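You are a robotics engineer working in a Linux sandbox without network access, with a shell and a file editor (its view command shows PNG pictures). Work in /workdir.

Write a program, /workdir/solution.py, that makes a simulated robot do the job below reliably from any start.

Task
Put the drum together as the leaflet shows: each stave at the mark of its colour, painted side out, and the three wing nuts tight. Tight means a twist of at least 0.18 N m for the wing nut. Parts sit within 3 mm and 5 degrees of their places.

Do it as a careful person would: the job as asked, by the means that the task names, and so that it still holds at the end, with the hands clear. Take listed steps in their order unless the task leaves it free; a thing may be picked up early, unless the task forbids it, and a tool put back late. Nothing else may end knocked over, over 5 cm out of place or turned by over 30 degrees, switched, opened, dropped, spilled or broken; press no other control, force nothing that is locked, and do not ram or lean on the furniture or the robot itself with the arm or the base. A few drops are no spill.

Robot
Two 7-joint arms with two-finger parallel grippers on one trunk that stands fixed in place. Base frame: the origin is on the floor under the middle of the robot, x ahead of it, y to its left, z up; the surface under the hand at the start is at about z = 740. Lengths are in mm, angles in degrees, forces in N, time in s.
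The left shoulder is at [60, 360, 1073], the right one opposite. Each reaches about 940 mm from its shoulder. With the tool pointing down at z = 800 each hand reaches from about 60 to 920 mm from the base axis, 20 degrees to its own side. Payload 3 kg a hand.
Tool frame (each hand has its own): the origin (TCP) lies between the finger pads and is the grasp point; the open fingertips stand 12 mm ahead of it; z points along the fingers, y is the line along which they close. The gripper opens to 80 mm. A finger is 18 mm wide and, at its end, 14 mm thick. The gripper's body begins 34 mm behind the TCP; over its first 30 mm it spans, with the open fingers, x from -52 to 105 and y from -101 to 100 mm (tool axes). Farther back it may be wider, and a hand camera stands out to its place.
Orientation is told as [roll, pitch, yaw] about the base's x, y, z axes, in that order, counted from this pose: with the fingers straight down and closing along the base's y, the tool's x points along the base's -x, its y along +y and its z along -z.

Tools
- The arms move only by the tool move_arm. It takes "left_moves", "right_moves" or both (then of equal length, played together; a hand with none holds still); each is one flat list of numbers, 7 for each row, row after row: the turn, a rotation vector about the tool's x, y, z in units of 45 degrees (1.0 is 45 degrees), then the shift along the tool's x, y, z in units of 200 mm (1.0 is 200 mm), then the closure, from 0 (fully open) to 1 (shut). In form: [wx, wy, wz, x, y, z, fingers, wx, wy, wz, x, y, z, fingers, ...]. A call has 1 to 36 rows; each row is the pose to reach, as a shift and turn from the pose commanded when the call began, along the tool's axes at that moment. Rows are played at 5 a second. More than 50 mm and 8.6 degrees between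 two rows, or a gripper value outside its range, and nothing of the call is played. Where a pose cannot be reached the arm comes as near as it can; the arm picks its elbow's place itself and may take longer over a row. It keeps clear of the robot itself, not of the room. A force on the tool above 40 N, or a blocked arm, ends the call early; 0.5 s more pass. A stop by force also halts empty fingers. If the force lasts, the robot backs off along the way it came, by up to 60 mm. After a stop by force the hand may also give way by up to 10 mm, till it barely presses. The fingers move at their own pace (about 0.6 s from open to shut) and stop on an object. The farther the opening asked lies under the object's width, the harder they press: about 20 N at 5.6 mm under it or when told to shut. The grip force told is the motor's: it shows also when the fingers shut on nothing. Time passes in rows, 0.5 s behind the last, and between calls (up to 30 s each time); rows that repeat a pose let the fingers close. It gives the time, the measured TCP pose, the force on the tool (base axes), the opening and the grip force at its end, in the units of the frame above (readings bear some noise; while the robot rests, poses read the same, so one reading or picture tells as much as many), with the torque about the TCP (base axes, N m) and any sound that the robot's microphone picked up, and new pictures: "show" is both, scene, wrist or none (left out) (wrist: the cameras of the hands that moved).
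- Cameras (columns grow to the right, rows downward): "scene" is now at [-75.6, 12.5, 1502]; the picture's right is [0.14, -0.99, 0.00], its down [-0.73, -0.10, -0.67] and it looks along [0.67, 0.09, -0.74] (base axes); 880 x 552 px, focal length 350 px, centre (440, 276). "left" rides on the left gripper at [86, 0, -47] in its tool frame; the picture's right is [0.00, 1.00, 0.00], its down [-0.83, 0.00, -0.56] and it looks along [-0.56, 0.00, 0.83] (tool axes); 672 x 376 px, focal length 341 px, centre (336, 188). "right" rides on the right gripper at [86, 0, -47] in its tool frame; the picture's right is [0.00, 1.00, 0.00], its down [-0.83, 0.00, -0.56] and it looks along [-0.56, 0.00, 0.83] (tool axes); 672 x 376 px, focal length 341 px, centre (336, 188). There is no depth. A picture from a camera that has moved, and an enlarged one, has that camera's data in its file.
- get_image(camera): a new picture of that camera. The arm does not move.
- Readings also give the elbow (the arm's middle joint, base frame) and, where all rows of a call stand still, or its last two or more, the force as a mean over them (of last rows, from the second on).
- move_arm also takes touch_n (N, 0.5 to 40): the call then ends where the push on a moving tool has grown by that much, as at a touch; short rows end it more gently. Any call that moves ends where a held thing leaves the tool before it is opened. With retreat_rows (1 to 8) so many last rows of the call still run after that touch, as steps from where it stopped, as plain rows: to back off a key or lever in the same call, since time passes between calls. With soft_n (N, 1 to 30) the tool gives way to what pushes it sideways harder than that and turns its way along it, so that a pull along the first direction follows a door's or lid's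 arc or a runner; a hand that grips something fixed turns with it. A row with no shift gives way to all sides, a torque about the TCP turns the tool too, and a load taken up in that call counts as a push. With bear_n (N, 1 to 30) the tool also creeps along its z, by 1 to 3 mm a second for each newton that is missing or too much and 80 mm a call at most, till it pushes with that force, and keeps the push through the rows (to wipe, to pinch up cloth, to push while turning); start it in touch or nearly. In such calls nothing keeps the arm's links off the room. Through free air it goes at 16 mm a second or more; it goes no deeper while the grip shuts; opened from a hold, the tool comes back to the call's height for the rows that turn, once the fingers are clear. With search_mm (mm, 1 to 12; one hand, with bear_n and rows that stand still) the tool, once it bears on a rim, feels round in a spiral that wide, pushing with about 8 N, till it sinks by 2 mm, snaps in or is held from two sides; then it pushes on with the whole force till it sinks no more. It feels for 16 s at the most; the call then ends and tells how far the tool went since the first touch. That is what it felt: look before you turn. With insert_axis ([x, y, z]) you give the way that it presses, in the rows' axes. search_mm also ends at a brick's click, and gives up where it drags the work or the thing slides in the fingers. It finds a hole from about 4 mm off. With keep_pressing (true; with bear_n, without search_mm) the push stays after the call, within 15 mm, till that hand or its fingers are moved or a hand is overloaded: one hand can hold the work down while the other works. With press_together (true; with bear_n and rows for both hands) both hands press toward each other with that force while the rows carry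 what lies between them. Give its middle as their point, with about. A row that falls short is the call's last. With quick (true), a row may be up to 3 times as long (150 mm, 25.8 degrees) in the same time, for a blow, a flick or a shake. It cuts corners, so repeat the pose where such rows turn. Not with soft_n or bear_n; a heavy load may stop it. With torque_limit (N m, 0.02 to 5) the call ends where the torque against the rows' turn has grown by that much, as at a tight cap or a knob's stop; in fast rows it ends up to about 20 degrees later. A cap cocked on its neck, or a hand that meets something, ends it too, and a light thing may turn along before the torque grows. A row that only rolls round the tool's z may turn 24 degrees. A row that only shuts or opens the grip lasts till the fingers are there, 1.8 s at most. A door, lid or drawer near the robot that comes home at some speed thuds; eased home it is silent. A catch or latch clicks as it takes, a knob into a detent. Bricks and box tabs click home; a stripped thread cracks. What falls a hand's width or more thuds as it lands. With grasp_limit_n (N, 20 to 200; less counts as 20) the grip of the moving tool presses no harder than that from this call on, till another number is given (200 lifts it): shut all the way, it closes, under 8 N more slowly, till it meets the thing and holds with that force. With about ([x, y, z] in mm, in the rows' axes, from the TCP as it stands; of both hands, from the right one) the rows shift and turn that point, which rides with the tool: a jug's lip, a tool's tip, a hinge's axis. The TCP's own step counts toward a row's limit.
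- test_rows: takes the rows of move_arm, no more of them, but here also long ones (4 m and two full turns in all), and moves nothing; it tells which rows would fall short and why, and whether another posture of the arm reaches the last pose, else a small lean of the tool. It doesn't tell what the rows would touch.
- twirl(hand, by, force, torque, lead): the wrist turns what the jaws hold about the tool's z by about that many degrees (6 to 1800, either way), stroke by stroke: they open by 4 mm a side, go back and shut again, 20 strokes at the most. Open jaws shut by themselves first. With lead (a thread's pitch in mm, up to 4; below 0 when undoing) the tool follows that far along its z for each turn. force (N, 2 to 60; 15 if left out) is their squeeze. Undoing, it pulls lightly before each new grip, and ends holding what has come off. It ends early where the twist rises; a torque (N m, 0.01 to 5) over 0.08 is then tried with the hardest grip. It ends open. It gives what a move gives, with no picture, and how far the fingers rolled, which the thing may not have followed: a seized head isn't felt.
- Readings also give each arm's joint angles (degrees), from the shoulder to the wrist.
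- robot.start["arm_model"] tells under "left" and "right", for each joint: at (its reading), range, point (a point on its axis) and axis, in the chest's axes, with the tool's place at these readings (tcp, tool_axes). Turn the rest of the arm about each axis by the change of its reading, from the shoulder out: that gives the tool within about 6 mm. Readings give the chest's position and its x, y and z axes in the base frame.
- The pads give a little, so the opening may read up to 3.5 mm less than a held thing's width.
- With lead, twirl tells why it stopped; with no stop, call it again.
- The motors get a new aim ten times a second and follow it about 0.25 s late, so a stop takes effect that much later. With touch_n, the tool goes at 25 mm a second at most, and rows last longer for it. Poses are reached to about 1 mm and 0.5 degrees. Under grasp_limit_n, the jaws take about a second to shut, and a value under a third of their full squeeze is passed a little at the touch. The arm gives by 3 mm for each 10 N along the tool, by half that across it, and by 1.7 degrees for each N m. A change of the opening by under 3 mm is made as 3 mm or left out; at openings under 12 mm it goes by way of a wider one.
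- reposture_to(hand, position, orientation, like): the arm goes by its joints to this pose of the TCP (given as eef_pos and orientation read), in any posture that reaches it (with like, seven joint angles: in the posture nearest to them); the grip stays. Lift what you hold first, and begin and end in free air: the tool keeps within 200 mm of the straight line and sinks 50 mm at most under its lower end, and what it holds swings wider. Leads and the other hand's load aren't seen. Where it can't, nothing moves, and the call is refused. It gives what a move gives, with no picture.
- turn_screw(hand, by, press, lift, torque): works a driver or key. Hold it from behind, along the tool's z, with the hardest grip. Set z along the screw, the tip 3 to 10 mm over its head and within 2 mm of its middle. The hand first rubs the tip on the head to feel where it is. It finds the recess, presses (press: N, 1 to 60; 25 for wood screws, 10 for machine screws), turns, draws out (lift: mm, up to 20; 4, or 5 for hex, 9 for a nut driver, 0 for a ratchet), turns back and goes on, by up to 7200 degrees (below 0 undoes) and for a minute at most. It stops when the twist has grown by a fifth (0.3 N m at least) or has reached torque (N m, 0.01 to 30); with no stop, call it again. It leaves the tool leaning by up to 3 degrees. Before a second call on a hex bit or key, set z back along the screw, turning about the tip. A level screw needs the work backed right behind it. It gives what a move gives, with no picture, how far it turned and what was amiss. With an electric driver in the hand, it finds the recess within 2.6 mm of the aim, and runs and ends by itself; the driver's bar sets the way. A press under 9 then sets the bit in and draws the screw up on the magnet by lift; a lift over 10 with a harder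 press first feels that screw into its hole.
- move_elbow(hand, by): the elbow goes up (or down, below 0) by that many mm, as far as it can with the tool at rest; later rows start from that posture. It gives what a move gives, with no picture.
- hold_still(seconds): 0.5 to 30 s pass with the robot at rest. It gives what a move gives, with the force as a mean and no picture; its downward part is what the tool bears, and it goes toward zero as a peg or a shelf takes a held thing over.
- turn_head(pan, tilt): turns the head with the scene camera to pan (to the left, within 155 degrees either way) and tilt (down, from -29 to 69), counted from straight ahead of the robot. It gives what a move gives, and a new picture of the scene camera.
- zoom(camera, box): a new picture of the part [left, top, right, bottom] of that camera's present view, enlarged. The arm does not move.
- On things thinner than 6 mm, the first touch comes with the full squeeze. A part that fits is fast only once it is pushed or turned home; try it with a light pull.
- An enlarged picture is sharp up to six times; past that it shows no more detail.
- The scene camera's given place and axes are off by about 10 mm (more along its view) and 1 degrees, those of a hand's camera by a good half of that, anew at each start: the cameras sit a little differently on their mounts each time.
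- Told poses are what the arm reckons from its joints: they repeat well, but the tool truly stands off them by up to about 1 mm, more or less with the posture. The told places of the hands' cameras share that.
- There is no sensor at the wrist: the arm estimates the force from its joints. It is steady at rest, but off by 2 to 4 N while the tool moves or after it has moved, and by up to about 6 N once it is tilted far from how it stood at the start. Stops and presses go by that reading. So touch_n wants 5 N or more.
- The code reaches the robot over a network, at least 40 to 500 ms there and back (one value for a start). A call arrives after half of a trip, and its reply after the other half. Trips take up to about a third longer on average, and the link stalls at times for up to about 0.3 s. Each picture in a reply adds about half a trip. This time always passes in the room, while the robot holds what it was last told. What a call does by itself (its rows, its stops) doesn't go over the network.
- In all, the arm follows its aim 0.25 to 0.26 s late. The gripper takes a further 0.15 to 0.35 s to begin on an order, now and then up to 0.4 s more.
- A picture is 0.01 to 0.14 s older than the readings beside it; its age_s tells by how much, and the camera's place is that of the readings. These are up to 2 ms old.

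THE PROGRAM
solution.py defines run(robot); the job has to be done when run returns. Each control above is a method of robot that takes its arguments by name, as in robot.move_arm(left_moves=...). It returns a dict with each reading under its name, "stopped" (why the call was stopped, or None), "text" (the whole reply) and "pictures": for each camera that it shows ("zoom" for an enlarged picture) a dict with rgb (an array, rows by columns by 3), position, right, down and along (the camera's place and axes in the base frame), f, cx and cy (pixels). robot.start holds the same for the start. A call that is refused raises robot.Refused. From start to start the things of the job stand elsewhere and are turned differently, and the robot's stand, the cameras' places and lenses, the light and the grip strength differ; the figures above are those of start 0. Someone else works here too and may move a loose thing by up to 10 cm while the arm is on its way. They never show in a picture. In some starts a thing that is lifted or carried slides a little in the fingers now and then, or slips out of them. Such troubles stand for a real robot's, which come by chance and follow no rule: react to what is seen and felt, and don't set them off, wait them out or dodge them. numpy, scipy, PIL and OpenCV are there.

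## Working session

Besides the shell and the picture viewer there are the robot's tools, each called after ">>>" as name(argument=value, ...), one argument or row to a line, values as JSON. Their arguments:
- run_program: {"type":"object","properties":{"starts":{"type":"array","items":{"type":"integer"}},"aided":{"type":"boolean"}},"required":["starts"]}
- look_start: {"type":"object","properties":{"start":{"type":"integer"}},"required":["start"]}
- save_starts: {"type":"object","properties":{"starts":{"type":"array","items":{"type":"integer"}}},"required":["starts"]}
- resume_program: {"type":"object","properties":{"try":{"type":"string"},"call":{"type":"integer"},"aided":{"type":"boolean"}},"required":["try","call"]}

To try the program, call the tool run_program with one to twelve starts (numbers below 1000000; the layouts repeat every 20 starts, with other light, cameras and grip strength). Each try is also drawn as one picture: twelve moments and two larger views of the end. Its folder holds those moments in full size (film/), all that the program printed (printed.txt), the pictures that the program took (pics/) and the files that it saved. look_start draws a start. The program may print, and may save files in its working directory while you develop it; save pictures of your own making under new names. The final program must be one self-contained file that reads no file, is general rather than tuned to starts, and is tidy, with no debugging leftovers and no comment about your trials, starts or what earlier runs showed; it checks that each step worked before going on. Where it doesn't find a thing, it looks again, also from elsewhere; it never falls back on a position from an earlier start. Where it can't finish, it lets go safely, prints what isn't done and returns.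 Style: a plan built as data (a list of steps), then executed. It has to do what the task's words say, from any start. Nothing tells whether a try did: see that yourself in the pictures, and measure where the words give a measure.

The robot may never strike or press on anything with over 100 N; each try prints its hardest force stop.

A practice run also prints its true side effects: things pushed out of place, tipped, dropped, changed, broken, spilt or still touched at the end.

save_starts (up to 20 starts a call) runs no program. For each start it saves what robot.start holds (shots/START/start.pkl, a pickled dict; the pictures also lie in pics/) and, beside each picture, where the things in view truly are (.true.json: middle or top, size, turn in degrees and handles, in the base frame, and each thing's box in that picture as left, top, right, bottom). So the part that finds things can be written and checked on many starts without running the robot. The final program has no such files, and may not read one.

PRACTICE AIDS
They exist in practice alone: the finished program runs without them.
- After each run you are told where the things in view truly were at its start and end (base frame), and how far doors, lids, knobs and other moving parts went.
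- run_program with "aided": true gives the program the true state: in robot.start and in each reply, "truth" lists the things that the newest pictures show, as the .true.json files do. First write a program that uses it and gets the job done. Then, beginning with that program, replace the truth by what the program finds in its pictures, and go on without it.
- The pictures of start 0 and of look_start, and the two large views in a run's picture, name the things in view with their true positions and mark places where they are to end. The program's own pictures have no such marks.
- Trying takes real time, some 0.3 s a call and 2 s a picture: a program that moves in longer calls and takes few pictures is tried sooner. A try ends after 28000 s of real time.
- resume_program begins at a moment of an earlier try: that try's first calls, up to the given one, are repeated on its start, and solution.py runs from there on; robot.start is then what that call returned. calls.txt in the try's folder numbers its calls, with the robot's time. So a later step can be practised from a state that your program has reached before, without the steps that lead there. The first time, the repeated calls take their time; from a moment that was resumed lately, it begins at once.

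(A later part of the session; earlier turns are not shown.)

```bash
cd /workdir && cat src/c_vision.py src/d_arm.py
```

```text
# ---------------------------------------------------------------- vision

ROUND = ("ring", "head", "buffer")


class Body:
    """A thing with a shape. Its pose is in the base frame, or in the tool's frame while a hand holds it."""

    def __init__(self, kind, shape, frame, hand=None):
        self.kind, self.shape, self.pose, self.hand = kind, shape, frame, hand
        self.colour, self.placed, self.known = None, False, True

    @property
    def name(self):
        return f"{self.colour} {self.kind}" if self.colour else self.kind


class Mount:
    """How a camera truly sits, from where it is told to be and in its own axes."""

    def __init__(self, frame=np.eye(4)):
        self.pose = frame


class View:
    """A picture, with the poses of the tools, and the fingers and arms as they stood at its time."""

    def __init__(self, picture, mount, tools=None, fingers=(), arms=()):
        self.rgb = np.asarray(picture["rgb"])
        self.f, self.centre = float(picture["f"]), np.array([picture["cx"], picture["cy"]], float)
        u, _, v = np.linalg.svd(np.column_stack([picture[k] for k in ("right", "down", "along")]))
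        self.told, self.mount, self.tools = pose(picture["position"], u @ v), mount, tools or {}
        self.fingers, self.arms = list(fingers), list(arms)
        self.size = np.array(self.rgb.shape[1::-1])
        self.image = cv2.GaussianBlur(np.sqrt(self.rgb.astype(np.float32) + 8) * 20, (0, 0), 0.6)
        self.fields, self.explained = {}, None

    @property
    def pose(self):
        return self.told @ self.mount.pose

    def carrier(self, body):
        return self.tools[body.hand] if body.hand else np.eye(4)

    def pixels(self, local):
        return self.centre + self.f * local[..., :2] / np.maximum(local[..., 2:], 1)

    def project(self, points):
        return self.pixels(apply(inv(self.pose), points))

    def inside(self, pixels, margin=3):
        return ((pixels > margin) & (pixels < self.size - margin)).all(-1)

    def rays(self, pixels):
        flat = (np.asarray(pixels, float) - self.centre) / self.f
        return np.concatenate([flat, np.ones_like(flat[..., :1])], -1) @ self.pose[:3, :3].T

    def on_level(self, pixels, height):
        rays = self.rays(pixels)
        return at(self.pose) + rays * (height - self.pose[2, 3]) / np.minimum(rays[..., 2:], -1e-3)

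    def scale(self, point):
        """Pixels to the mm at that point."""
        return self.f / max(apply(inv(self.pose), point)[2], 30)

    def read(self, image, pixels):
        spots = (np.clip(pixels, -9, 9000) - 0.5).astype(np.float32)
        return cv2.remap(image, spots[..., 0], spots[..., 1], cv2.INTER_LINEAR, borderMode=cv2.BORDER_REPLICATE)

    def edge_map(self):
        """The picture's edges, with their direction as a doubled angle, so that clutter cancels."""
        slopes = [cv2.Sobel(cv2.GaussianBlur(self.image, (0, 0), 0.9), cv2.CV_16S, *order, scale=2) for order in ((1, 0), (0, 1))]
        xx, yy, xy = (np.einsum("ijk,ijk->ij", slopes[a], slopes[b], dtype=np.float32) / 768 for a, b in ((0, 0), (1, 1), (0, 1)))
        power = np.sqrt(xx + yy) + 1e-6
        floor = max(2.5 * float(np.median(power[::3, ::3])), 1.2)
        weight = (cv2.Canny(*slopes, 16 * floor, 24 * floor, L2gradient=True) > 0) * np.minimum(1, power / (2 * floor)) / power ** 2
        edges = np.dstack([(xx - yy) * weight, 2 * xy * weight])
        if self.explained is not None:
            edges[(edges * self.explained).sum(2) > 60 * np.hypot(edges[..., 0], edges[..., 1])] = 0
        return edges

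    def field(self, blur):
        """Nearness to the edges."""
        blur = round(1.3 ** round(np.log(max(blur, 1)) / np.log(1.3)), 2)
        if blur not in self.fields:
            edges = self.fields[0] if self.fields else self.edge_map()
            field = cv2.GaussianBlur(edges, (0, 0), blur) * np.float32(2.5 * blur)
            field /= np.maximum(1, np.hypot(field[..., :1], field[..., 1:]))
            self.fields = {**dict(list(self.fields.items())[-2:]), 0: edges, blur: field}
        return self.fields[blur]

    def agreement(self, points, blur):
        """How well each row of points, which lie along a straight line, runs along the picture's edges."""
        pixels = self.project(points)
        near = self.read(self.field(blur * self.scale(points[len(points) // 2, 0])), pixels)
        return ((near * doubled(pixels[:, -1:] - pixels[:, :1])).sum(2) * self.inside(pixels)).mean(1)

    def discount(self, bodies, others, width=1.2):
        """From now on, leaves out the picture's edges that lie within that width of these bodies' edges."""
        self.fields, self.explained = {}, np.zeros(self.rgb.shape[:2] + (2,), np.int8)
        for body in bodies:
            edges, frame = self.showing(body, others), self.carrier(body) @ body.pose
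            ends = [self.project(apply(frame, edges[:, 0] + by * edges[:, 1])) for by in (-3, 3)]
            thickness = max(round(2 * width * self.scale(apply(frame, body.shape.cloud.mean(0)))), 2)
            for first, last, way in zip(*(np.int32(16 * end - 8).tolist() for end in ends), doubled(ends[1] - ends[0])):
                cv2.line(self.explained, first, last, (100 * way).tolist(), thickness, shift=4)

    def hidden(self, points, bodies, own=None):
        """Which points lie behind the solids of these bodies or behind the robot."""
        eye, out = at(self.pose), np.zeros(len(points), bool)
        for body in list(bodies) + self.fingers + self.arms:
            if not body.shape.solids or not body.known or not len(points):
                continue
            back = inv(self.carrier(body) @ body.pose)
            planes = np.concatenate(body.shape.solids)
            first = np.cumsum([0] + [len(s) for s in body.shape.solids[:-1]])
            source = apply(back, eye)
            rays = apply(back, points) - source
            middle = body.shape.cloud.mean(0)
            size = np.linalg.norm(body.shape.cloud - middle, axis=1).max() + 3
            near = np.linalg.norm(np.cross(unit(rays), middle - source), axis=1) < size
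            if near.any():
                room = -planes[:, 3] - planes[:, :3] @ source - (0.3 if body is own else 0)
                slope = rays[near] @ planes[:, :3].T
                reach = room / np.where(abs(slope) < 1e-9, 1e-9, slope)
                enter = np.maximum.reduceat(np.where(slope <= -1e-9, reach, 0), first, 1)
                leave = np.minimum.reduceat(np.where(slope > -1e-9, reach, 0.997), first, 1)
                out[near] |= (np.maximum(enter, 0) < np.minimum(leave, 0.997)).any(1)
        return out

    def showing(self, body, others):
        """The body's edge samples that this view should show."""
        frame = self.carrier(body) @ body.pose
        edges = body.shape.edges
        keep = facing(edges, body.shape.smooth, apply(inv(frame), at(self.pose)))
        local = apply(inv(self.pose) @ frame, edges[:, 0])
        edges = edges[keep & self.inside(self.pixels(local)) & (local[:, 2] > 20)]
        blockers = [b for b in others if b is not body] + [body]
        return edges[~self.hidden(apply(frame, edges[:, 0]), blockers, body)]

    def colour(self, points, others=()):
        """The middling colour at those of the points that are in sight, or None."""
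        pixels = self.project(points)
        pixels = pixels[self.inside(pixels) & ~self.hidden(points, others)]
        return np.median(self.read(self.rgb, pixels[None])[0], 0) if len(pixels) > 2 else None


def doubled(along):
    """The doubled angle of the normal to a way in the picture, as a unit vector."""
    u, v = np.moveaxis(unit(along), -1, 0)
    return np.stack([v * v - u * u, -2 * u * v], -1)


def facing(edges, smooth, eyes):
    """Which edge samples can show from each eye, all in the shape's own frame."""
    first, second = (eyes @ edges[:, k].T > (edges[:, 0] * edges[:, k]).sum(1) for k in (2, 3))
    return np.where(smooth, first != second, first | second)


def tint(rgb):
    """Log ratios of red and of blue to green."""
    logs = np.log(np.asarray(rgb, np.float32) + 4)
    return logs[..., [0, 2]] - logs[..., 1:2]


PAINTS = {"red": (1.15, -0.2), "blue": (-0.35, 0.58), "white": (0.0, -0.06), "wood": (0.22, -0.42)}


def paint_map(rgb):
    """For each colour, the number of the paint that it is most like."""
    return np.linalg.norm(tint(rgb)[..., None, :] - np.array(list(PAINTS.values()), np.float32), axis=-1).argmin(-1)


def paint_of(rgb):
    return None if rgb is None else list(PAINTS)[paint_map(rgb)]


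def scores(view, body, frames, blur, edges=None, most=160):
    """For each pose of the body, how well its edges lie on the picture's, from -1 to 1.

    Without edges, those are taken that face the camera in each pose.
    """
    world = view.carrier(body) @ frames
    free = edges is None
    if free:
        edges = body.shape.edges[~body.shape.smooth]
    edges = edges[np.random.default_rng(0).permutation(len(edges))[:most]].astype(np.float32)
    out = np.zeros(len(frames))
    if len(edges) < 6:
        return out
    field = view.field(blur * view.scale(apply(world[len(world) // 2], edges[:, 0].mean(0))))
    for start in range(0, len(frames), 2000):
        local = (inv(view.pose) @ world[start:start + 2000]).astype(np.float32)
        points = local[:, :3, :3] @ edges[:, 0].T + local[:, :3, 3:]
        ways = local[:, :3, :3] @ edges[:, 1].T
        du, dv = (ways[:, k] * points[:, 2] - points[:, k] * ways[:, 2] for k in (0, 1))
        pixels = view.pixels(points.transpose(0, 2, 1))
        seen = facing(edges, False, at(inv(local))) if free else np.ones(du.shape, bool)
        use = seen & view.inside(pixels) & (points[:, 2] > 20)
        near = view.read(field, pixels)
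        agree = (near[..., 0] * (dv * dv - du * du) - near[..., 1] * 2 * du * dv) / (du * du + dv * dv + 1e-6)
        out[start:start + 2000] = (agree * use).sum(1) / np.maximum(use.sum(1), 0.5 * seen.sum(1) + 1)
    return out


def peaks(frames, values, count, apart, points):
    """The best poses, leaving out those that carry the points to within apart of a better one."""
    spots = frames[:, :3, :3] @ np.transpose(points) + frames[:, :3, 3:]
    values, out = values.copy(), []
    while len(out) < count and values.max() > 0:
        best = int(values.argmax())
        out.append(frames[best])
        values[np.linalg.norm(spots - spots[best], axis=1).max(1) < apart] = 0
    return out


def support(views, body, others):
    """How much of what should show of the body does show, up to 1; 0 where too little is in sight."""
    total = count = 0
    for view in views:
        edges = view.showing(body, others)
        total += len(edges) * scores(view, body, body.pose[None], 0.45, edges, 600)[0]
        count += len(edges)
    return total / max(count, 30)


def edge_candidates(view, body, edges, reach):
    """For each sample: its pixel, its normal, and the offsets and weights of the picture's edges along that."""
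    frame = inv(view.pose) @ view.carrier(body) @ body.pose
    local = apply(frame, edges[:, 0])
    pixels = view.pixels(local)
    along = unit(view.pixels(local + 0.05 * edges[:, 1] @ frame[:3, :3].T) - pixels)
    across = along[:, ::-1] * [1, -1]
    reach = np.clip(reach * view.f / local[:, 2], 2, 30)
    steps = span(reach.max() + 3, 0.5)
    spots = pixels[:, None] + steps[:, None] * across[:, None]
    profile = sum(view.read(view.image, spots + k * along[:, None]) for k in (-2, -1, 0, 1, 2)) / 5
    slope = np.linalg.norm(ndimage.gaussian_filter1d(profile, 1.4, axis=1, order=1, mode="nearest"), axis=2)
    before, here, after = slope[:, :-2], slope[:, 1:-1], slope[:, 2:]
    strength = here * ((here > before) & (here >= after) & (abs(steps[1:-1]) <= reach[:, None]))
    offset = steps[1:-1] + 0.25 * (before - after) / np.minimum(before - 2 * here + after, -1e-6)
    best = np.argsort(-strength, 1)[:, :4]
    strength, offset = np.take_along_axis(strength, best, 1), np.take_along_axis(offset, best, 1)
    if view.explained is not None:
        spots = np.clip(pixels[:, None] + np.clip(offset, -99, 99)[..., None] * across[:, None], 0, view.size - 1).astype(int)
        strength *= (view.explained[spots[..., 1], spots[..., 0]] * doubled(along)[:, None]).sum(2) < 60
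    return pixels, across, offset, strength ** 2 / (strength ** 2 + 3.0 ** 2), reach


def fit(views, bodies, free, others=(), reaches=(3, 1.5, 0.8)):
    """Moves bodies and cameras till the bodies' edges lie on the pictures' edges.

    free maps each body or mount that may move to (pivot, spread): a frame in which it shifts and
    turns, and how far it is likely to along and about those axes. With no bodies, the fingers are fitted.
    """
    things = list(free)
    first = [t.pose for t in things]
    spread = np.maximum(np.concatenate([free[t][1] for t in things]), 1e-4)
    state, others = np.zeros(len(spread)), list(dict.fromkeys(list(others) + list(bodies)))
    for reach in reaches:
        found = []
        for view in views:
            for body in bodies or view.fingers:
                edges = view.showing(body, others)
                if len(edges):
                    found.append((view, body, edges[:, 0], *edge_candidates(view, body, edges, reach)))
        for narrow in 0.5, 0.4, 0.3, 0.25:
            normal, pull = np.diag(spread ** -2.0), -state / spread ** 2
            for view, body, points, pixels, across, offset, weight, width in found:
                world = apply(view.carrier(body) @ body.pose, points)
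                local = apply(inv(view.pose), world)
                miss = offset - ((view.pixels(local) - pixels) * across).sum(1)[:, None]
                sigma = np.maximum(narrow * width, 0.6)
                share = weight * np.exp(-0.5 * (miss / sigma[:, None]) ** 2)
                share /= share.sum(1, keepdims=True) + 0.15
                slope = np.column_stack([across, -(across * local[:, :2]).sum(1) / local[:, 2]]) * view.f / local[:, 2:]
                slope = slope @ view.pose[:3, :3].T
                rows = np.zeros((len(points), len(state)))
                for thing, carrier, sign in (body, view.carrier(body), 1), (view.mount, view.told, -1):
                    if thing in free:
                        k = 6 * things.index(thing)
                        pivot = carrier @ free[thing][0]
                        lever = np.cross(world - apply(pivot, state[k:k + 3]), slope) * np.pi / 180
                        rows[:, k:k + 6] = sign * np.hstack([slope @ pivot[:3, :3], lever @ pivot[:3, :3]])
                trust = 1 / (1.5 + 0.1 * sigma ** 2)
                normal += rows.T @ (rows * (share.sum(1) * trust)[:, None])
                pull += rows.T @ ((share * miss).sum(1) * trust)
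            state += np.linalg.solve(normal, pull)
            for k, thing in enumerate(things):
                thing.pose = varied(first[k], free[thing][0], state[6 * k:6 * k + 6])


def resting(shape, axes, floor):
    """The pose over the origin in which the shape, turned like this, touches the floor."""
< truncated lines 295-322 >
... middle and tells how well it then shows."""
    fit(views, [body], {body: (pose(middle_of(body)), spread)}, others, reaches)
    return support(views, body, others)


def hunt(views, body, frames, step, turns, spread, others, count=4, nearby=False):
    """Tries the poses, which lie a step apart, refines the best and returns (support, pose), best first.

    With nearby, the poses are so near the body's present one that the same edges show.
    """
    corners = body.shape.cloud.mean(0) + np.diag(np.ptp(body.shape.cloud, axis=0)) / 2
    corners = corners if len(turns) > 1 else corners[2:]
    around = grid(span(step, step / 3), span(step, step / 3), 0, 0, 0, turns)
    edges = [view.showing(body, others) if nearby else None for view in views]
    found, before = [], body.pose
    coarse = sum(scores(v, body, frames, 0.55 * step, e) for v, e in zip(views, edges))
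    for frame in peaks(frames, coarse, count, 2.5 * step, corners):
        near = varied(frame, pose(middle_of(body, frame)), around)
        body.pose = near[sum(scores(v, body, near, step / 4, e, 300) for v, e in zip(views, edges)).argmax()]
        found.append((sharpen(views, body, spread, others, (step / 2, step / 4, 0.8)), body.pose))
    body.pose = before
    return sorted(found, key=lambda f: -f[0])


# ---------------------------------------------------------------- arms

CAMERA = pose([86, 0, -47], np.column_stack([Y, [-0.827, 0, -0.562], [-0.562, 0, 0.827]]))
HAND_BOXES = np.array([[[-20, -102, -70], [20, 102, -34]], [[-32, -102, -110], [32, 102, -70]],
                       [[-52, -16, -84], [0, 16, -46]], [[70, -14, -90], [108, 14, -48]],
                       [[0, -20, -125], [95, 20, -72]], [[-46, -46, -190], [46, 46, -110]]], float)
HAND = sum((box(*corners.T).unseen() for corners in HAND_BOXES), Shape())


class Dropped(Trouble):
    """The held part has left the fingers."""


def downward(yaw):
    return turn(yaw * Z) @ FINGERS_DOWN


def backed(tool, by):
    return tool @ shift(z=-by)


def raised(frame, by):
    return shift(z=by) @ frame


def hand_boxes(opening):
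    y = opening / 2
    fingers = np.array([[[-9, y, -8], [9, y + 14.5, 12]], [[-10.5, y, -34], [10.5, y + 26, -8]]])
    return np.concatenate([fingers, np.sort(fingers * [1, -1, 1], axis=1), HAND_BOXES])


def hand_gaps(tool, opening, cloud, floor):
    """How far each box of the hand is from the cloud or the floor; the first four are the fingers."""
    boxes = hand_boxes(opening)
    low = tool[2, 3] + (boxes * tool[2, :3]).min(1).sum(1) - floor
    local = apply(inv(tool), cloud[abs(cloud - at(tool)).max(1) < 260])[:, None]
    outside = np.maximum(np.maximum(boxes[:, 0] - local, local - boxes[:, 1]), 0)
    return np.linalg.norm(outside, axis=2).min(0, initial=200), low


class Arm:
    """One arm's kinematics, as far as they are needed to judge reach and room."""

    def __init__(self, hand, start):
        model = start["arm_model"][hand]
        chest = pose(start["chest position"], np.transpose(start["chest axes"]))
        self.side = 1 if hand == "left" else -1
        self.zero, self.limits = np.array(model["at"], float), np.array(model["range"], float).T
        self.points, self.axes = apply(chest, model["point"]), unit(np.array(model["axis"]) @ chest[:3, :3].T)
        self.tool = chest @ pose(model["tcp"], Rotation.from_matrix(np.transpose(model["tool_axes"])).as_matrix())
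        elbow, wrist, last = self.points[[3, 5, 6]]
        inward, back = -self.side * self.axes[5] * np.sign(self.axes[5, 1]), unit(elbow - wrist)
        self.balls = [(4, wrist + 75 * inward, 56), (4, wrist + 70 * inward + 70 * back, 50),
                      (4, wrist + 45 * inward + 140 * back, 50), (4, wrist + 220 * back, 62),
                      (4, wrist + 300 * back, 65), (3, elbow, 85), (5, wrist, 58),
                      (5, (wrist + last) / 2, 55), (5, backed(self.tool, 215)[:3, 3], 55)]

    def links(self, joints):
        turns = turn(self.axes * (joints - self.zero)[:, None])
        moves = pose(self.points - np.einsum("kij,kj->ki", turns, self.points), turns)
        return np.array(list(itertools.accumulate(moves, np.matmul)))

    def solve(self, tool, joints, rounds=8):
        """Joint angles near the given ones that bring the tool there, or None."""
        joints = np.array(joints, float)
        for _ in range(rounds):
            links = self.links(joints)
            now = links[-1] @ self.tool
            error = np.r_[at(tool) - at(now), 4 * turn_of(tool @ inv(now))]
            if norm(error) < 0.5:
                return joints
            axes = np.einsum("kij,kj->ki", links[:, :3, :3], self.axes)
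            points = np.einsum("kij,kj->ki", links[:, :3, :3], self.points) + at(links)
            slope = np.hstack([np.cross(axes, at(now) - points) * np.pi / 180, 4 * axes]).T
            step = slope.T @ np.linalg.solve(slope @ slope.T + 0.02 * np.eye(6), error)
            joints = np.clip(joints + step * min(1, 25 / abs(step).max()), self.limits[0] + 4, self.limits[1] - 4)
        return None

    def posture(self, tool):
        """Joint angles for that pose with the elbow up, or None."""
        joints = self.zero.copy()
        for frame in self.between(self.tool, tool, 120, 30):
            joints[2] *= 0.5
            joints = self.solve(frame, joints, 14)
            if joints is None:
                break
        return joints

    def bearing(self, tool):
        return heading(at(backed(tool, 207)) - self.points[0]) - 45 * self.side

    def split(self, tool):
        """The tool's lean as a rotation vector, and its yaw counted within the last joint's range."""
        lean = swing(-Z, tool[:3, 2])
        middle = self.bearing(tool)
        return lean, middle + wrap(heading((turn(-lean) @ tool[:3, :3] @ FINGERS_DOWN)[:, 0]) - middle)

    def wrist(self, tool):
        """How far the last joint is from the middle of its range, about; turning a nut on makes it less."""
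        return self.split(tool)[1] - self.bearing(tool)

    def stretch(self, tool):
        """How far the wrist is from the shoulder."""
        way = at(backed(tool, 207)) - self.points[0]
        along = way @ tool[:3, 2]
        return float(np.hypot(along, norm(way - along * tool[:3, 2]) - 88))

    def between(self, start, end, step, turn_step):
        """Poses from just after start up to end."""
        (lean0, yaw0), (lean1, yaw1) = self.split(start), self.split(end)
        if norm(turn_of(inv(start) @ end)) < 30:
            yaw1 = yaw0 + wrap(yaw1 - yaw0)
        n = int(np.ceil(max(norm(at(end) - at(start)) / step, np.hypot(norm(lean1 - lean0), yaw1 - yaw0) / turn_step, 0.01)))
        return [pose(at(start) + t * (at(end) - at(start)), turn(lean0 + t * (lean1 - lean0)) @ downward(yaw0 + t * (yaw1 - yaw0)))
                for t in np.arange(1, n + 1) / n]

    def spheres(self, joints):
        links = self.links(joints)
        return np.array([apply(links[k], p) for k, p, _ in self.balls]), np.array([r for _, _, r in self.balls])

    def outline(self, joints):
        """The arm as a shape that hides things."""
        centres, radii = self.spheres(joints)
        ways = unit([w for w in itertools.product((-1, 0, 1), repeat=3) if any(w)])
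        return Shape(solids=[np.column_stack([ways, -ways @ c - r]) for c, r in zip(centres, radii)],
                     cloud=centres[:, None] + 1.2 * radii[:, None, None] * ways)

    def gap(self, joints, tree, floor):
        centres, radii = self.spheres(joints)
        return float((np.minimum(tree.query(centres)[0], centres[:, 2] - floor) - radii).min())


class Rig:
    """The robot: its readings, its moves and its pictures."""

    def __init__(self, robot):
        self.robot, self.reading = robot, robot.start
        self.arms = {hand: Arm(hand, robot.start) for hand in HANDS}
        self.mounts = {camera: Mount() for camera in HANDS + ("scene",)}
        self.closure = dict.fromkeys(HANDS, 0.0)
        self.held, self.grip = dict.fromkeys(HANDS), dict.fromkeys(HANDS, 0.0)
        self.wide = robot.start["pictures"]["scene"]

    def tool(self, hand):
        axes = Rotation.from_euler("xyz", self.reading[hand + "_orientation"], degrees=True).as_matrix()
        return pose(self.reading[hand + "_eef_pos"], axes @ FINGERS_DOWN)

    def opening(self, hand):
        return float(self.reading[hand + "_gripper_width"])

    def force(self, hand):
        return np.array(self.reading[hand + "_contact_force"], float)

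    def moment(self, hand):
        return np.array(self.reading[hand + "_moment"], float)

    def joints(self, hand):
        return np.array(self.reading[hand + "_joint angles"], float)

    def where(self, body):
        return self.tool(body.hand) @ body.pose if body.hand else body.pose

    def ask(self, control, **arguments):
        try:
            reply = getattr(self.robot, control)(**arguments)
        except self.robot.Refused as refusal:
            raise Trouble(f"{control} was refused: {refusal}") from None
        if "left_eef_pos" in reply:
            self.reading = reply
        return reply

    def play(self, hand, path, opening=None, **options):
        """Plays the poses as rows. Tells whether all of them were reached."""
        if opening is not None:
            self.closure[hand] = float(np.clip(1 - opening / 80, 0, 1))
        aim = self.tool(hand)
        while path:
            count = 1
            while count < min(36, len(path)) and norm(turn_of(inv(aim) @ path[count])) < 160:
                count += 1
            steps = [inv(aim) @ frame for frame in path[:count]]
            rows = [float(v) for s in steps for v in (*turn_of(s) / 45, *at(s) / 200, self.closure[hand])]
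            reply = self.ask("move_arm", **{hand + "_moves": rows}, **options)
            self.feel_grip(hand, reply["stopped"] or "")
            if reply["stopped"] or "out of reach" in reply["text"]:
                return False
            aim, path = path[count - 1], path[count:]
        return True

    def roll(self, hand, by, each, **options):
        """Turns the tool about its z, following a thread where it turns forward. Returns the turn and whether it was stopped."""
        start = self.tool(hand)
        angles = np.linspace(0, by, int(np.ceil(abs(by) / each)) + 1)[1:37]
        rows = [float(v) for a in angles for v in (0, 0, a / 45, 0, 0, PITCH * max(a, 0) / 360 / 200, self.closure[hand])]
        stopped = self.ask("move_arm", **{hand + "_moves": rows}, **options)["stopped"]
        self.feel_grip(hand, stopped or "")
        return by / 2 + wrap(heading((inv(start) @ self.tool(hand))[:, 0]) - by / 2), bool(stopped)

    def feel_grip(self, hand, stopped):
        part = self.held[hand]
        if part and ("left the tool" in stopped or self.opening(hand) < 0.6 * self.grip[hand]):
            self.release(hand).known = False
            raise Dropped(f"the {part.name} slipped from the fingers")

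    def take(self, hand, part):
        part.pose, part.hand = inv(self.tool(hand)) @ self.where(part), hand
        self.held[hand], self.grip[hand] = part, self.opening(hand)

    def release(self, hand):
        part = self.held[hand]
        part.pose, part.hand, self.held[hand] = self.where(part), None, None
        return part

    def path(self, hand, stops, step=35.0, turn_step=8.0):
        out = [self.tool(hand)]
        for stop in stops:
            out += self.arms[hand].between(out[-1], stop, step, turn_step)
        return out[1:]

    def move(self, hand, *stops, step=35.0, opening=None, **options):
        """Goes through the poses by straight lines, and has to arrive."""
        path = self.path(hand, stops, step)
        if not self.play(hand, path + path[-1:], opening, **options):
            raise Trouble(f"the {hand} arm fell short: {self.reading['stopped'] or 'out of reach'}")

    def feel_way(self, hand, goal, step=2.0, touch=7.0):
        """Goes slowly toward the pose till something is touched. Returns the way that is left."""
        self.play(hand, self.path(hand, [goal], step, 3), touch_n=touch)
        return norm(at(goal) - at(self.tool(hand)))

    def set_fingers(self, hand, opening):
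        self.play(hand, [self.tool(hand)] * 2, opening)
        return self.opening(hand)

    def settle(self, hand, goal, points, within=0.3, back=Z):
        """Comes up to the pose, again if need be, till the points (in the tool's frame) stand right across the way."""
        for _ in range(4):
            self.move(hand, pose(7 * back) @ goal, goal, step=7)
            miss = apply(self.tool(hand), points) - apply(goal, points)
            if np.linalg.norm(np.cross(miss, back), axis=-1).max() < within:
                break

    def view(self, picture, camera):
        fingers = [Body("fingers", fingers_shape(self.opening(hand)), np.eye(4), hand) for hand in HANDS]
        others = [hand for hand in HANDS if hand != camera]
        arms = [Body("hand", HAND, np.eye(4), hand) for hand in others]
        arms += [Body("arm", self.arms[hand].outline(self.joints(hand)), np.eye(4)) for hand in others]
        return View(picture, self.mounts[camera], {hand: self.tool(hand) for hand in HANDS}, fingers, arms)

    def look(self, hand):
        return self.view(self.ask("get_image", camera=hand)["pictures"][hand], hand)

    def look_wide(self):
        self.wide = self.ask("get_image", camera="scene")["pictures"]["scene"]
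        return self.view(self.wide, "scene")

    def turn_head(self, pan, tilt):
        self.ask("turn_head", pan=float(pan), tilt=float(tilt))

    def enlarged(self, corner, size):
        bounds = [float(v) for v in (*corner, *(corner + size))]
        return self.ask("zoom", camera="scene", box=bounds)["pictures"]["zoom"]

    def look_at(self, points):
        """An enlarged picture of the scene camera that shows the points."""
        whole = View(self.wide, self.mounts["scene"])
        pixels = whole.project(points)
        size = whole.size * np.clip(((np.ptp(pixels, axis=0) + 12) / whole.size).max(), 1 / 6, 1)
        corner = np.clip((pixels.min(0) + pixels.max(0) - size) / 2, 0, whole.size - size)
        return self.view(self.enlarged(corner, size), "scene")

    def look_over(self, points, factor=4):
        """The same, put together from several pictures that are each enlarged by the factor."""
        whole = View(self.wide, self.mounts["scene"])
        pixels, size = np.clip(whole.project(points), 0, whole.size), whole.size // factor
        counts = np.ceil(np.ptp(pixels, axis=0) / size).astype(int)
        corner = np.clip(np.round((pixels.min(0) + pixels.max(0) - counts * size) / 2), 0, whole.size - counts * size)
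        tiles = [[self.enlarged(corner + size * [i, j], size) for i in range(counts[0])] for j in range(counts[1])]
        return self.view(dict(tiles[0][0], rgb=np.vstack([np.hstack([t["rgb"] for t in row]) for row in tiles])), "scene")
```

```bash
cd /workdir && cat src/e_find.py src/f_bench.py
```

```text
# ---------------------------------------------------------------- finding things

TABLE = 740.0
AREA = np.array([[300, -500], [980, 620]], float)
FLAT = [4, 4, 1, 0.3, 0.3, 4]
LYING_NUT = [turn(pitch * Y) @ turn(roll * Z) for pitch, roll in ((90, 0), (106, 0), (90, 22), (90, -22))]
RESTS = {"ring": [np.eye(3)], "head": [np.eye(3)], "hoop": [np.eye(3)], "buffer": [np.eye(3), turn(90 * Y)],
         "nut": LYING_NUT + [np.eye(3), turn(180 * Y)]}


def chart(view, height, step, area=AREA):
    """The picture as seen from above at that height: its points, their colours, and which are in sight."""
    xs, ys = (np.arange(low, high, step) for low, high in np.transpose(area))
    points = grid(xs, ys, height).reshape(len(xs), len(ys), 3)
    pixels = view.project(points)
    return points, view.read(view.rgb, pixels), view.inside(pixels)


def summits(points, values, size, least):
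    found = (values == ndimage.maximum_filter(values, size)) & (values > least)
    return points[found][np.argsort(-values[found])]


def find_base(view, base):
    """Finds the base by its circle of marks, in a picture whose camera may be well off. Tells how well it shows."""
    points, image, seen = chart(view, TABLE + BASE_HEIGHT, 2.0)
    radius = np.hypot(*np.meshgrid(span(82, 2), span(82, 2)))
    marks, middle = (abs(radius - 55) < 5) | (abs(radius - 75) < 6), radius < 42
    kernel = (marks / marks.sum() - 2 * middle / middle.sum()).astype(np.float32)
    paints = paint_map(image)
    shares = np.min([cv2.filter2D(((paints == k) & seen).astype(np.float32), -1, kernel) for k in range(2)], 0)
    found = [(0, base.pose)]
    for spot in summits(points, shares, 21, 0.02)[:6]:
        if max(f[0] for f in found) > 0.45:
            break
        toward = (at(view.pose) - spot) / (view.pose[2, 3] - spot[2])
        rests = [pose(toward * rise + TABLE * Z) for rise in span(30, 6)]
        frames = (pose(spot * [1, 1, 0] + grid(span(9, 3), span(9, 3), 0))[:, None, None] @ np.array(rests)[:, None]
                  @ spin(Z, span(18, 4))).reshape(-1, 4, 4)
        found += hunt([view], base, frames, 3, span(3, 1), [4, 4, 8, 1.5, 1.5, 4], [], 3)
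    best = max(found, key=lambda f: f[0])[1]
    found = []
    for turned in 0, 40, 80:
        base.pose = best @ spin(Z, turned)
        found.append((sharpen([view], base, [4, 4, 8, 1.5, 1.5, 2], []), base.pose))
    quality, base.pose = max(found, key=lambda f: f[0])
    return quality


def find_round(views, body, floor, others, area=AREA):
    """Places where the ring, the head or the hoop may lie flat, as (support, pose), best first."""
    places = grid(*(np.arange(low, high, 4.0) for low, high in np.transpose(area)))
    for thing in others:
        if thing.kind in ("ring", "head", "hoop", "base") and thing is not body and thing.known and not thing.hand:
            places = places[np.linalg.norm(places - at(thing.pose)[:2], axis=1) > 140]
    if not len(places):
        return []
    turns = span(60, 2) if body.kind == "hoop" else [0]
    return hunt(views, body, spread_out(shift(z=floor), places, [0]), 4, turns, FLAT, others, 5)


def likeness(view, kind, height, area):
    """Where, seen from above, the picture is brassier (nut) or blacker (buffer) than its surroundings."""
    points, image, seen = chart(view, height, 1.5, np.array(area) + [[-40], [40]])
    ground, image = cv2.medianBlur(image, 51), cv2.GaussianBlur(image, (0, 0), 0.8)
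    if kind == "nut":
        like = (tint(image)[..., 1] < tint(ground)[..., 1] - 0.22) & (tint(image)[..., 0] > 0)
    else:
        like = (abs(tint(image)).max(-1) < 0.25) & (image.max(-1) < 0.8 * ground.max(-1))
    return points, cv2.GaussianBlur((like & seen).astype(np.float32), (0, 0), 5.5 if kind == "nut" else 4)


def find_small(views, body, floor, others, area=AREA, most=14):
    """Places where a buffer or a nut may lie, as (support, pose), best first."""
    rest, spots = [b for b in others if b is not body], []
    for view in views:
        points, like = likeness(view, body.kind, floor + 8, area)
        seen = summits(points, like, 17, 0.2 if body.kind == "nut" else 0.35)
        seen = seen[((seen[:, :2] > area[0]) & (seen[:, :2] < area[1])).all(1) & ~view.hidden(seen + 8 * Z, rest)]
        spots += [spot for spot in seen[:most // len(views)] if all(norm(spot - s) > 6 for s in spots)]
    rests = [resting(body.shape, axes, floor) for axes in RESTS[body.kind]]
    found = []
    for spot in spots:
        frames = spread_out(rests, spot[:2] + grid(span(8, 1.6), span(8, 1.6)), np.arange(0, 360, 9))
        found += hunt(views, body, frames, 1.6, span(4, 2), [2, 2, 1, 4, 4, 4], rest, 4)[:1]
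    return sorted(found, key=lambda f: -f[0])


def straight_edges(views, floor, area, leaflets, count=36):
    """Straight edges in space on which the views agree and that are not print, as pairs of ends, the surest first."""
    heights = grid(*[floor + np.arange(1, 240, 4.0)] * 2)
    along, found = np.linspace(0.05, 0.95, 10)[:, None], []
    for view in views:
        view.field(1)
        lines = cv2.HoughLinesP(np.uint8(view.fields[0].any(2)), 1, np.pi / 180, 20, minLineLength=28, maxLineGap=5)
        for line in np.reshape([] if lines is None else lines, (-1, 2, 2)) + 0.5:
            ends = np.stack([view.on_level(line[k], heights[:, k:k + 1]) for k in (0, 1)], 1)
            length = np.linalg.norm(ends[:, 1] - ends[:, 0], axis=1)
            keep = (length > 22) & (length < 140) & ((ends[..., :2] > area[0]) & (ends[..., :2] < area[1])).all((1, 2))
            if keep.any():
                points = ends[keep, :1] * (1 - along) + ends[keep, 1:] * along
                agree = [v.agreement(points, 2) for v in views]
                merit = np.min([np.sum(agree, 0) - a for a in agree], 0) * np.sqrt(length[keep])
                best = ends[keep][merit.argmax()]
                if not view.hidden(best + 20 * unit(best - at(view.pose)), leaflets).all():
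                    found.append((merit.max(), best))
    kept = []
    for _, ends in sorted(found, key=lambda f: -f[0]):
        if len(kept) < count and all(np.linalg.norm(np.cross(ends - k[0], unit(k[1] - k[0])), axis=1).max() > 4 for k in kept):
            kept.append(ends)
    return kept


def find_stave(views, stave, floor, others, area):
    """Poses in which a stave may stand, lean or lie, as (support, pose), best first."""
    frames = []
    for first, last in straight_edges(views, floor, area, [b for b in others if b.kind == "leaflet"]):
        slides = span(max(STAVE_LENGTH - norm(last - first), 0) / 2, 6) + STAVE_LENGTH / 2
        corners = pose([[x, y, z] for x, y in ((-20.9, 5.5), (20.9, 5.5), (-23.4, -1.4), (23.4, -1.4)) for z in slides])
        for way in last - first, first - last:
            frames.append(pose((first + last) / 2, turn(swing(Z, way))) @ spin(Z, span(180, 10)[1:])[:, None] @ corners)
    frames = np.concatenate([np.reshape(f, (-1, 4, 4)) for f in frames] + [stave.pose[None]])
    frames = frames[(frames[:, 2] @ np.c_[stave.shape.cloud[::9], np.ones(len(stave.shape.cloud[::9]))].T).min(1) > floor - 7]
    values = sum(scores(view, stave, frames, 2.5, most=90) for view in views) if len(frames) else np.zeros(1)
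    flips = [shift(z=-60) @ spin(X, a) @ spin(Z, b) @ shift(z=60) for a in (0, 180) for b in (0, 180)]
    found, stave = [], Body("stave", STAVE, stave.pose)
    for frame in peaks(frames, values, 6, 20, [[0, 0, -60]]):
        for flip in flips:
            stave.pose = frame @ flip
            quality = sharpen(views, stave, [4, 4, 4, 6, 6, 6], others, (6, 3, 1.5, 0.8))
            found.append((quality * paint_agreement(views, stave, others), stave.pose))
    return sorted(found, key=lambda f: -f[0])


def stave_faces(stave):
    """Points on the stave's outer side, top end, inner side and tenon."""
    depths = np.arange(-100, 0, 8)
    outer = (polar(69.6, span(12, 6) + 90) - 63.5 * Y + depths[:, None, None] * Z).reshape(-1, 3)
    faces = outer, grid(span(15, 3), span(3, 3), 0.5), grid(span(14, 7), -6, depths), grid(span(8, 4), [-3.8, 3.4], [-128, -124])
    return [apply(stave.pose, points) for points in faces]


def paints_seen(views, stave, others):
    """For each of those faces, the paints that the views show on it."""
    return [[paint for view in views if (paint := paint_of(view.colour(points, others + [stave])))] for points in stave_faces(stave)]


def paint_agreement(views, stave, others):
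    """1 where the faces that should be painted are and the others are not, down to a half."""
    agree = [(paint == "wood") == (k > 1) for k, paints in enumerate(paints_seen(views, stave, others)) for paint in paints]
    return 0.5 + 0.5 * np.mean(agree or [0])


def stave_paint(views, stave, others):
    outer, top = paints_seen(views, stave, others)[:2]
    paints = [paint for paint in outer + outer + top if paint != "wood"]
    return max(paints, key=paints.count, default=None)


FINDERS = {"ring": find_round, "hoop": find_round, "head": find_round, "stave": find_stave, "buffer": find_small, "nut": find_small}

# ---------------------------------------------------------------- what is on the table

SHOWS = {"base": 0.3, "stave": 0.35, "ring": 0.45, "head": 0.4, "hoop": 0.45, "buffer": 0.55, "nut": 0.42}
MEMBRANE = 162.7


class Bench:
    """Knows where things are, and keeps that up to date."""

    def __init__(self, rig):
        self.rig, self.floor = rig, TABLE
        self.base = Body("base", BASE, shift(z=TABLE))
        self.parts = [Body(kind, shape, shift(z=TABLE)) for kind, shape, count in (
            ("ring", RING, 1), ("hoop", HOOP, 1), ("head", HEAD, 1), ("buffer", BUFFER, 3), ("nut", NUT, 3))
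            for _ in range(count)]
        for part in self.parts:
            part.known = False
        self.furniture, self.marks, self.rack, self.bare, self.ghosts = [], [], None, None, []
        self.crowd = (None, None, None)

    @property
    def bodies(self):
        return [self.base] + self.furniture + [p for p in self.parts if p.known]

    def obstacles(self, leave_out=None):
        """The surface points of all that lies or stands about, and a search tree over them."""
        bodies = [b for b in self.bodies if b is not leave_out and not b.hand]
        key = [b.pose.tobytes() for b in bodies]
        if key != self.crowd[0]:
            cloud = np.concatenate([apply(b.pose, b.shape.cloud) for b in bodies])
            cloud = cloud[np.unique(np.round(cloud / 3), axis=0, return_index=True)[1]]
            self.crowd = (key, cloud, cKDTree(cloud))
        return self.crowd[1:]

    def overview(self):
        corners = grid(AREA[:, 0], AREA[:, 1] * [0.9, 0.9], [TABLE])
        return self.rig.look_over(np.concatenate([corners, corners[2:] + 120 * Z]))

    def calibrate(self, hand, views):
        """Works out how the hand's camera sits, from its views of the base and of its own fingers."""
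        mount, seen = self.rig.mounts[hand], []
        for view in views:
            probe = Body("base", BASE, self.base.pose)
            if find_base(view, probe) > SHOWS["base"]:
                thirds = round(heading((inv(self.base.pose) @ probe.pose)[:, 0]) / 120)
                seen.append((view, inv(view.pose) @ probe.pose @ spin(Z, -120 * thirds)))
        if len(seen) < 3:
            raise Trouble(f"the {hand} camera does not see the base")
        points = np.concatenate([polar(70, [0, 90, 180, 270], BASE_HEIGHT), polar(ROD_RADIUS, [0, 120, 240], 100)])
        start = seen[0][0].told @ seen[0][1]

        def unpack(x):
            return pose(x[:3], turn(x[3:6])), pose(at(start) + x[6:9], turn((heading(start[:, 0]) + x[9]) * Z))

        def misses(x):
            sits, base = unpack(x)
            gaps = [apply(view.told @ sits @ local, points) - apply(base, points) for view, local in seen]
            return np.r_[np.ravel(gaps), x[:3] / 12, x[3:6], (base[2, 3] - self.floor) * 0.5]

        mount.pose, self.base.pose = unpack(least_squares(misses, np.zeros(10), loss="soft_l1").x)
        pivot = inv(views[0].told) @ views[0].tools[hand]
        fit(views, [], {mount: (pivot, [1.5, 1.5, 1.5, 0.02, 0.02, 0.1])}, reaches=(2, 1, 0.5))
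        sharpen([view for view, _ in seen], self.base, [2, 2, 2, 0.02, 0.02, 1], [])
        self.floor = self.base.pose[2, 3]

    def take_stock(self, wide, view, seen_base):
        """With the base measured by the hands, sets the scene camera right and finds all else."""
        mount, turns = view.mount, round(heading((inv(self.base.pose) @ seen_base)[:, 0]) / 120)
        mount.pose = inv(view.told) @ self.base.pose @ spin(Z, 120 * turns) @ inv(seen_base) @ view.pose
        fit([view], [self.base], {mount: (mount.pose, [10, 10, 20, 1, 1, 1])})
        self.marks = [paint_of(view.colour(apply(self.base.pose, polar(75, 20 + 40 * k + span(12, 2), BASE_HEIGHT)), [self.base]))
                      for k in range(9)]
        self.find_rack(view)
        self.find_leaflets(wide)
        self.find_missing([view])
        flat = [p for p in self.parts if p.known and p.kind != "stave"]
        free = {p: (pose(middle_of(p)), [3, 3, 0.1, 0.1, 0.1, 3]) for p in flat}
        fit([view], [self.base] + flat, {**free, mount: (mount.pose, [3, 3, 3, 0.3, 0.3, 0.3])}, self.bodies)
        self.map_table(view)

    def find_rack(self, view):
        probe = Body("rack", FULL_RACK, np.eye(4))
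        places = grid(*(np.arange(low, high, 7.0) for low, high in np.transpose(AREA)))
        for yaws in 90 + span(30, 6), 270 + span(150, 6):
            found = hunt([view], probe, spread_out(shift(z=self.floor), places, yaws), 7, span(4, 1), FLAT, [self.base])
            if found and found[0][0] > 0.55:
                break
        if not found or found[0][0] < 0.4:
            raise Trouble("the rack of staves is not in sight")
        self.rack = Body("rack", RACK, found[0][1])
        self.furniture.append(self.rack)
        staves = [Body("stave", STAVE, slot) for slot in self.rack_slots()]
        self.parts += staves
        for stave in staves:
            stave.colour = stave_paint([view], stave, self.bodies)

    def find_leaflets(self, view):
        probe = Body("leaflet", LEAFLET, np.eye(4))
        frames = spread_out(shift(z=self.floor), grid(np.arange(600, 1100, 9.0), np.arange(-500, 900, 9.0)), span(24, 3))
        for quality, frame in hunt([view], probe, frames, 9, span(3, 1), [10, 10, 1, 0.3, 0.3, 5], self.bodies, 10):
            if quality > 0.42 and all(norm(at(frame) - at(b.pose)) > 380 for b in self.furniture if b.kind == "leaflet"):
                self.furniture.append(Body("leaflet", LEAFLET, frame))

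    def missing(self, kind=None):
        return [p for p in self.parts if not p.known and kind in (None, p.kind)]

    def credible(self, part, quality, frame):
        """Whether a sighting counts. It has to be clearer where a hand has looked in vain."""
        doubt = 0.1 * sum(norm(middle_of(part, frame) - ghost) < 15 for ghost in self.ghosts)
        return quality - doubt > SHOWS[part.kind] and not self.taken(part, frame)

    def find_missing(self, views, area=AREA):
        """Looks for the parts whose place is not known, among the edges that nothing known accounts for."""
        for kind, finder in FINDERS.items():
            for floor, region in self.levels(kind, area):
                count = len(self.missing(kind))
                if not count:
                    break
                for view in views:
                    view.discount(self.bodies if kind == "stave" else [], self.bodies)
                for quality, frame in finder(views, self.missing(kind)[0], floor, self.bodies, region):
                    if self.missing(kind) and self.credible(self.missing(kind)[0], quality, frame):
                        self.identify(views, kind, frame)
        for view in views:
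            view.discount([], [])

    def levels(self, kind, area):
        """The heights on which such a part may lie, each with its area."""
        yield self.floor, area
        if kind in ("buffer", "nut") and any(p.placed for p in self.parts):
            yield self.floor + MEMBRANE, at(self.base.pose)[:2] + [[-75], [75]]
            yield self.floor + RACK_HEIGHT, at(self.rack.pose)[:2] + [[-120], [120]]

    def identify(self, views, kind, frame):
        """Settles which of the missing parts it is that has been found."""
        paint = stave_paint(views, Body(kind, STAVE, frame), self.bodies) if kind == "stave" else None
        part = max(self.missing(kind), key=lambda p: p.colour == paint)
        part.pose, part.known = frame, True

    def review(self, views, parts):
        """Checks that these parts are where they were last, as far as the views show those places."""
        for part in parts:
            if sum(len(view.showing(part, self.bodies)) for view in views) > 60:
                quality, frame = self.spot(views, part)
                part.known = self.credible(part, quality + 0.08 * part.placed, frame)
                stays = part.placed and (part.kind == "buffer" or displacement(part, frame) < 3.5)
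                if part.placed and part.kind == "nut":
                    part.pose = pose(at(part.pose), level(frame)[:3, :3])
                elif part.known and not stays:
                    part.pose = frame

    def map_table(self, view):
        """Notes how far each spot of the table is from its edge and from things that are not the job's."""
        points, image, seen = chart(view, self.floor, 5.0)
        tints = tint(cv2.GaussianBlur(image, (0, 0), 0.8))
        wood = abs(tints - np.median(tints[paint_map(image) == 3], 0)).max(-1) < 0.17
        covered = view.hidden(points.reshape(-1, 3), self.bodies).reshape(wood.shape)
        free = ndimage.binary_closing(seen & (wood | ndimage.binary_dilation(covered, iterations=2)))
        self.bare = points.reshape(-1, 3), 5 * ndimage.distance_transform_edt(free).ravel()

    def free_spots(self, room, part, count=6):
        """Spots of the bare table with that much room around, the handiest first."""
        points, margin = self.bare
        apart = cKDTree(self.obstacles(part)[0][:, :2]).query(points[:, :2])[0]
        merit = np.minimum(apart, room + 70) + np.minimum(margin, room + 40) - 0.12 * np.linalg.norm(points[:, :2] - [520, 0], axis=1)
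        merit[(margin < room) | (apart < room)] = -np.inf
        spots = []
        while len(spots) < count and np.isfinite(merit.max()):
            spots.append(points[merit.argmax()])
            merit[np.linalg.norm(points - spots[-1], axis=1) < 70] = -np.inf
        return spots

    def drum_outline(self):
        return apply(self.base.pose, np.concatenate([polar(115, span(180, 30), z) for z in (0, ROD_HEIGHT + 10)]))

    def follow_base(self, before):
        for part in self.parts:
            if part.placed:
                part.pose = self.base.pose @ inv(before) @ part.pose

    def track_base(self, scene, close=None):
        """Finds the base again in a picture of the scene camera, and more exactly in one from a hand."""
        before, spread = self.base.pose, [2, 2, 0.05, 0.01, 0.01, 1]
        self.base.pose = level(raised(before, self.floor - before[2, 3]))
        if sharpen([scene], self.base, spread, self.bodies, (1.5, 0.8)) < 0.45:
            self.base.pose = before
            for reach, step in (12, 2), (130, 4):
                offsets = grid(span(reach, step), span(reach, step), 0, 0, 0, span(4 + reach / 5, step))
                found = self.hunt_drum(scene, offsets, step)
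                if found and found[0][0] > SHOWS["base"]:
                    self.base.pose = found[0][1]
                    break
            else:
                raise Trouble("the base is not where it was")
        self.follow_base(before)
        if close:
            before = self.base.pose
            sharpen([close], self.base, [0.7, 0.7, 0.3, 0.05, 0.05, 0.2], self.bodies, (1.5, 1, 0.6))
            self.follow_base(before)
            scene.mount = Mount(scene.mount.pose)
            pivot = inv(scene.told) @ pose(middle_of(self.base))
            fit([scene], [self.base], {scene.mount: (pivot, [1, 1, 0.5, 0.05, 0.05, 0.2])}, self.bodies, (1.5, 0.8))

    def rack_slots(self):
        return self.rack.pose @ pose(np.column_stack([RACK_PLACES, np.full(9, RACK_HEIGHT + STAVE_LENGTH)]))

    def in_rack(self, part):
        return part.kind == "stave" and part.pose[2, 2] > 0.99 and \
            np.linalg.norm(at(self.rack_slots()) - at(part.pose), axis=1).min() < 9

    def on_base(self, part):
        return np.linalg.norm((apply(part.pose, part.shape.cloud) - at(self.base.pose))[:, :2], axis=1).min() < 75

    def track_rack(self, view):
        """Follows the rack, with the staves in it, where it has been moved."""
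        before = self.rack.pose
        staves = [b for b in self.bodies if self.in_rack(b)]
        others = [b for b in self.bodies if b is not self.rack and b not in staves]
        probe = Body("rack", sum((STAVE.moved(inv(before) @ s.pose) for s in staves), RACK), before)
        frames = varied(before, before, grid(span(120, 4), span(120, 4), 0, 0, 0, span(32, 4)))
        for quality, frame in hunt([view], probe, frames, 4, span(3, 1), FLAT, others, 4, True)[:1]:
            if quality > support([view], probe, others) + 0.1:
                for body in staves + [self.rack]:
                    body.pose = frame @ inv(before) @ body.pose

    def hunt_drum(self, scene, offsets, step):
        back = inv(self.base.pose)
        drum = Body("drum", sum((p.shape.unseen().moved(back @ p.pose) for p in self.parts if p.placed), BASE), self.base.pose)
        frames = varied(drum.pose, pose(at(drum.pose)), offsets)
        return hunt([scene], drum, frames, step, span(2, 0.7), [2, 2, 0.05, 0.01, 0.01, 1], [b for b in self.bodies if b.hand], 4, True)

    def track_held(self, views, part):
        """Measures how the part sits in the fingers, also where it has slid."""
        pivot, before, others = np.eye(4), part.pose, self.bodies
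        for view in views:
            view.discount([b for b in others if b is self.base or b.placed], others)
        fit(views, [part], {part: (pivot, [0.7, 0.5, 0.3, 1.5, 1.5, 1.5])}, others, (2, 1, 0.6))
        found = [(support(views, part, others) + 0.09, part.pose)]
        offsets = grid(span(8, 1), 0, np.arange(-2, 15), 0, span(14, 0.7), 0)
        frames, part.pose = varied(before, pivot, offsets), before
        values = sum(scores(view, part, frames, 0.8, view.showing(part, others)) for view in views)
        for part.pose in peaks(frames, values, 3, 3, part.shape.cloud[[0, -1]]):
            fit(views, [part], {part: (pivot, [1.5, 0.5, 1.5, 1.5, 1.5, 1.5])}, others, (2, 1, 0.6))
            found.append((support(views, part, others), part.pose))
        quality, part.pose = max(found, key=lambda f: f[0])
        return quality

    def spot(self, views, part, reach=7.2):
        """Finds a part again that lies or stands about where it did. Returns how well it shows, and its pose."""
        turns = [0] if part.kind in ROUND else span(48 if part.kind == "nut" else 6, 3)
        tilt = 2 if part.kind in ("stave", "nut") else 0.5
        offsets = grid(span(reach, 1.2), span(reach, 1.2), 0, 0, 0, turns)
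        frames = varied(part.pose, pose(middle_of(part)), offsets)
        spread = [2, 2, 0.4, tilt, tilt, min(max(turns), 3)]
        found = hunt(views, part, frames, 1.2, np.unique(np.clip(turns, -2, 2)), spread, self.bodies, 3, part.kind != "nut")
        quality, frame = (found + [(0, part.pose)])[0]
        if part.kind == "stave":
            outer, top = paints_seen(views, Body("stave", STAVE, frame), [b for b in self.bodies if b is not part])[:2]
            if outer + top and part.colour not in outer + top:
                return 0, part.pose
        return quality, frame

    def relocate(self, view, part):
        """Finds a loose part in a hand's picture, where it was or nearby."""
        middle = middle_of(part)
        found = [self.spot([view], part)]
        if part.kind in RESTS and found[0][0] < 0.68:
            nearby = FINDERS[part.kind]([view], part, self.level_under(part), self.bodies, middle[:2] + [[-130], [130]])
            found += [f for f in nearby if f[0] > found[0][0] + 0.08 and not self.taken(part, f[1])]
        quality, frame = max(found, key=lambda f: f[0])
        if quality < SHOWS[part.kind]:
            part.known = False
            self.ghosts.append(middle)
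            raise Trouble(f"the {part.name} is not where it was")
        part.pose = level(frame) if angle(frame[:3, 2], Z) < 3 and part.kind != "stave" else frame

    def level_under(self, part):
        lowest = apply(part.pose, part.shape.cloud)[:, 2].min()
        return self.floor if lowest < self.floor + 3 else lowest

    def taken(self, part, frame):
        """Whether another part of that kind is known to be there."""
        return any(norm(middle_of(part, frame) - middle_of(p)) < 11 for p in self.bodies if p is not part and p.kind == part.kind)

    def seated(self, views, part):
        """Whether the part shows in its seat."""
        quality, frame = self.spot(views, part, 4.8)
        off = inv(part.pose) @ frame
        good = quality > 0.8 * SHOWS[part.kind] and norm(at(off)) < 3.5 and angle(off[:3, 2], Z) < 6
        if good and part.kind == "nut":
            part.pose = pose(at(frame) * [1, 1, 0] + part.pose[2, 3] * Z, level(frame)[:3, :3])
        return good
```

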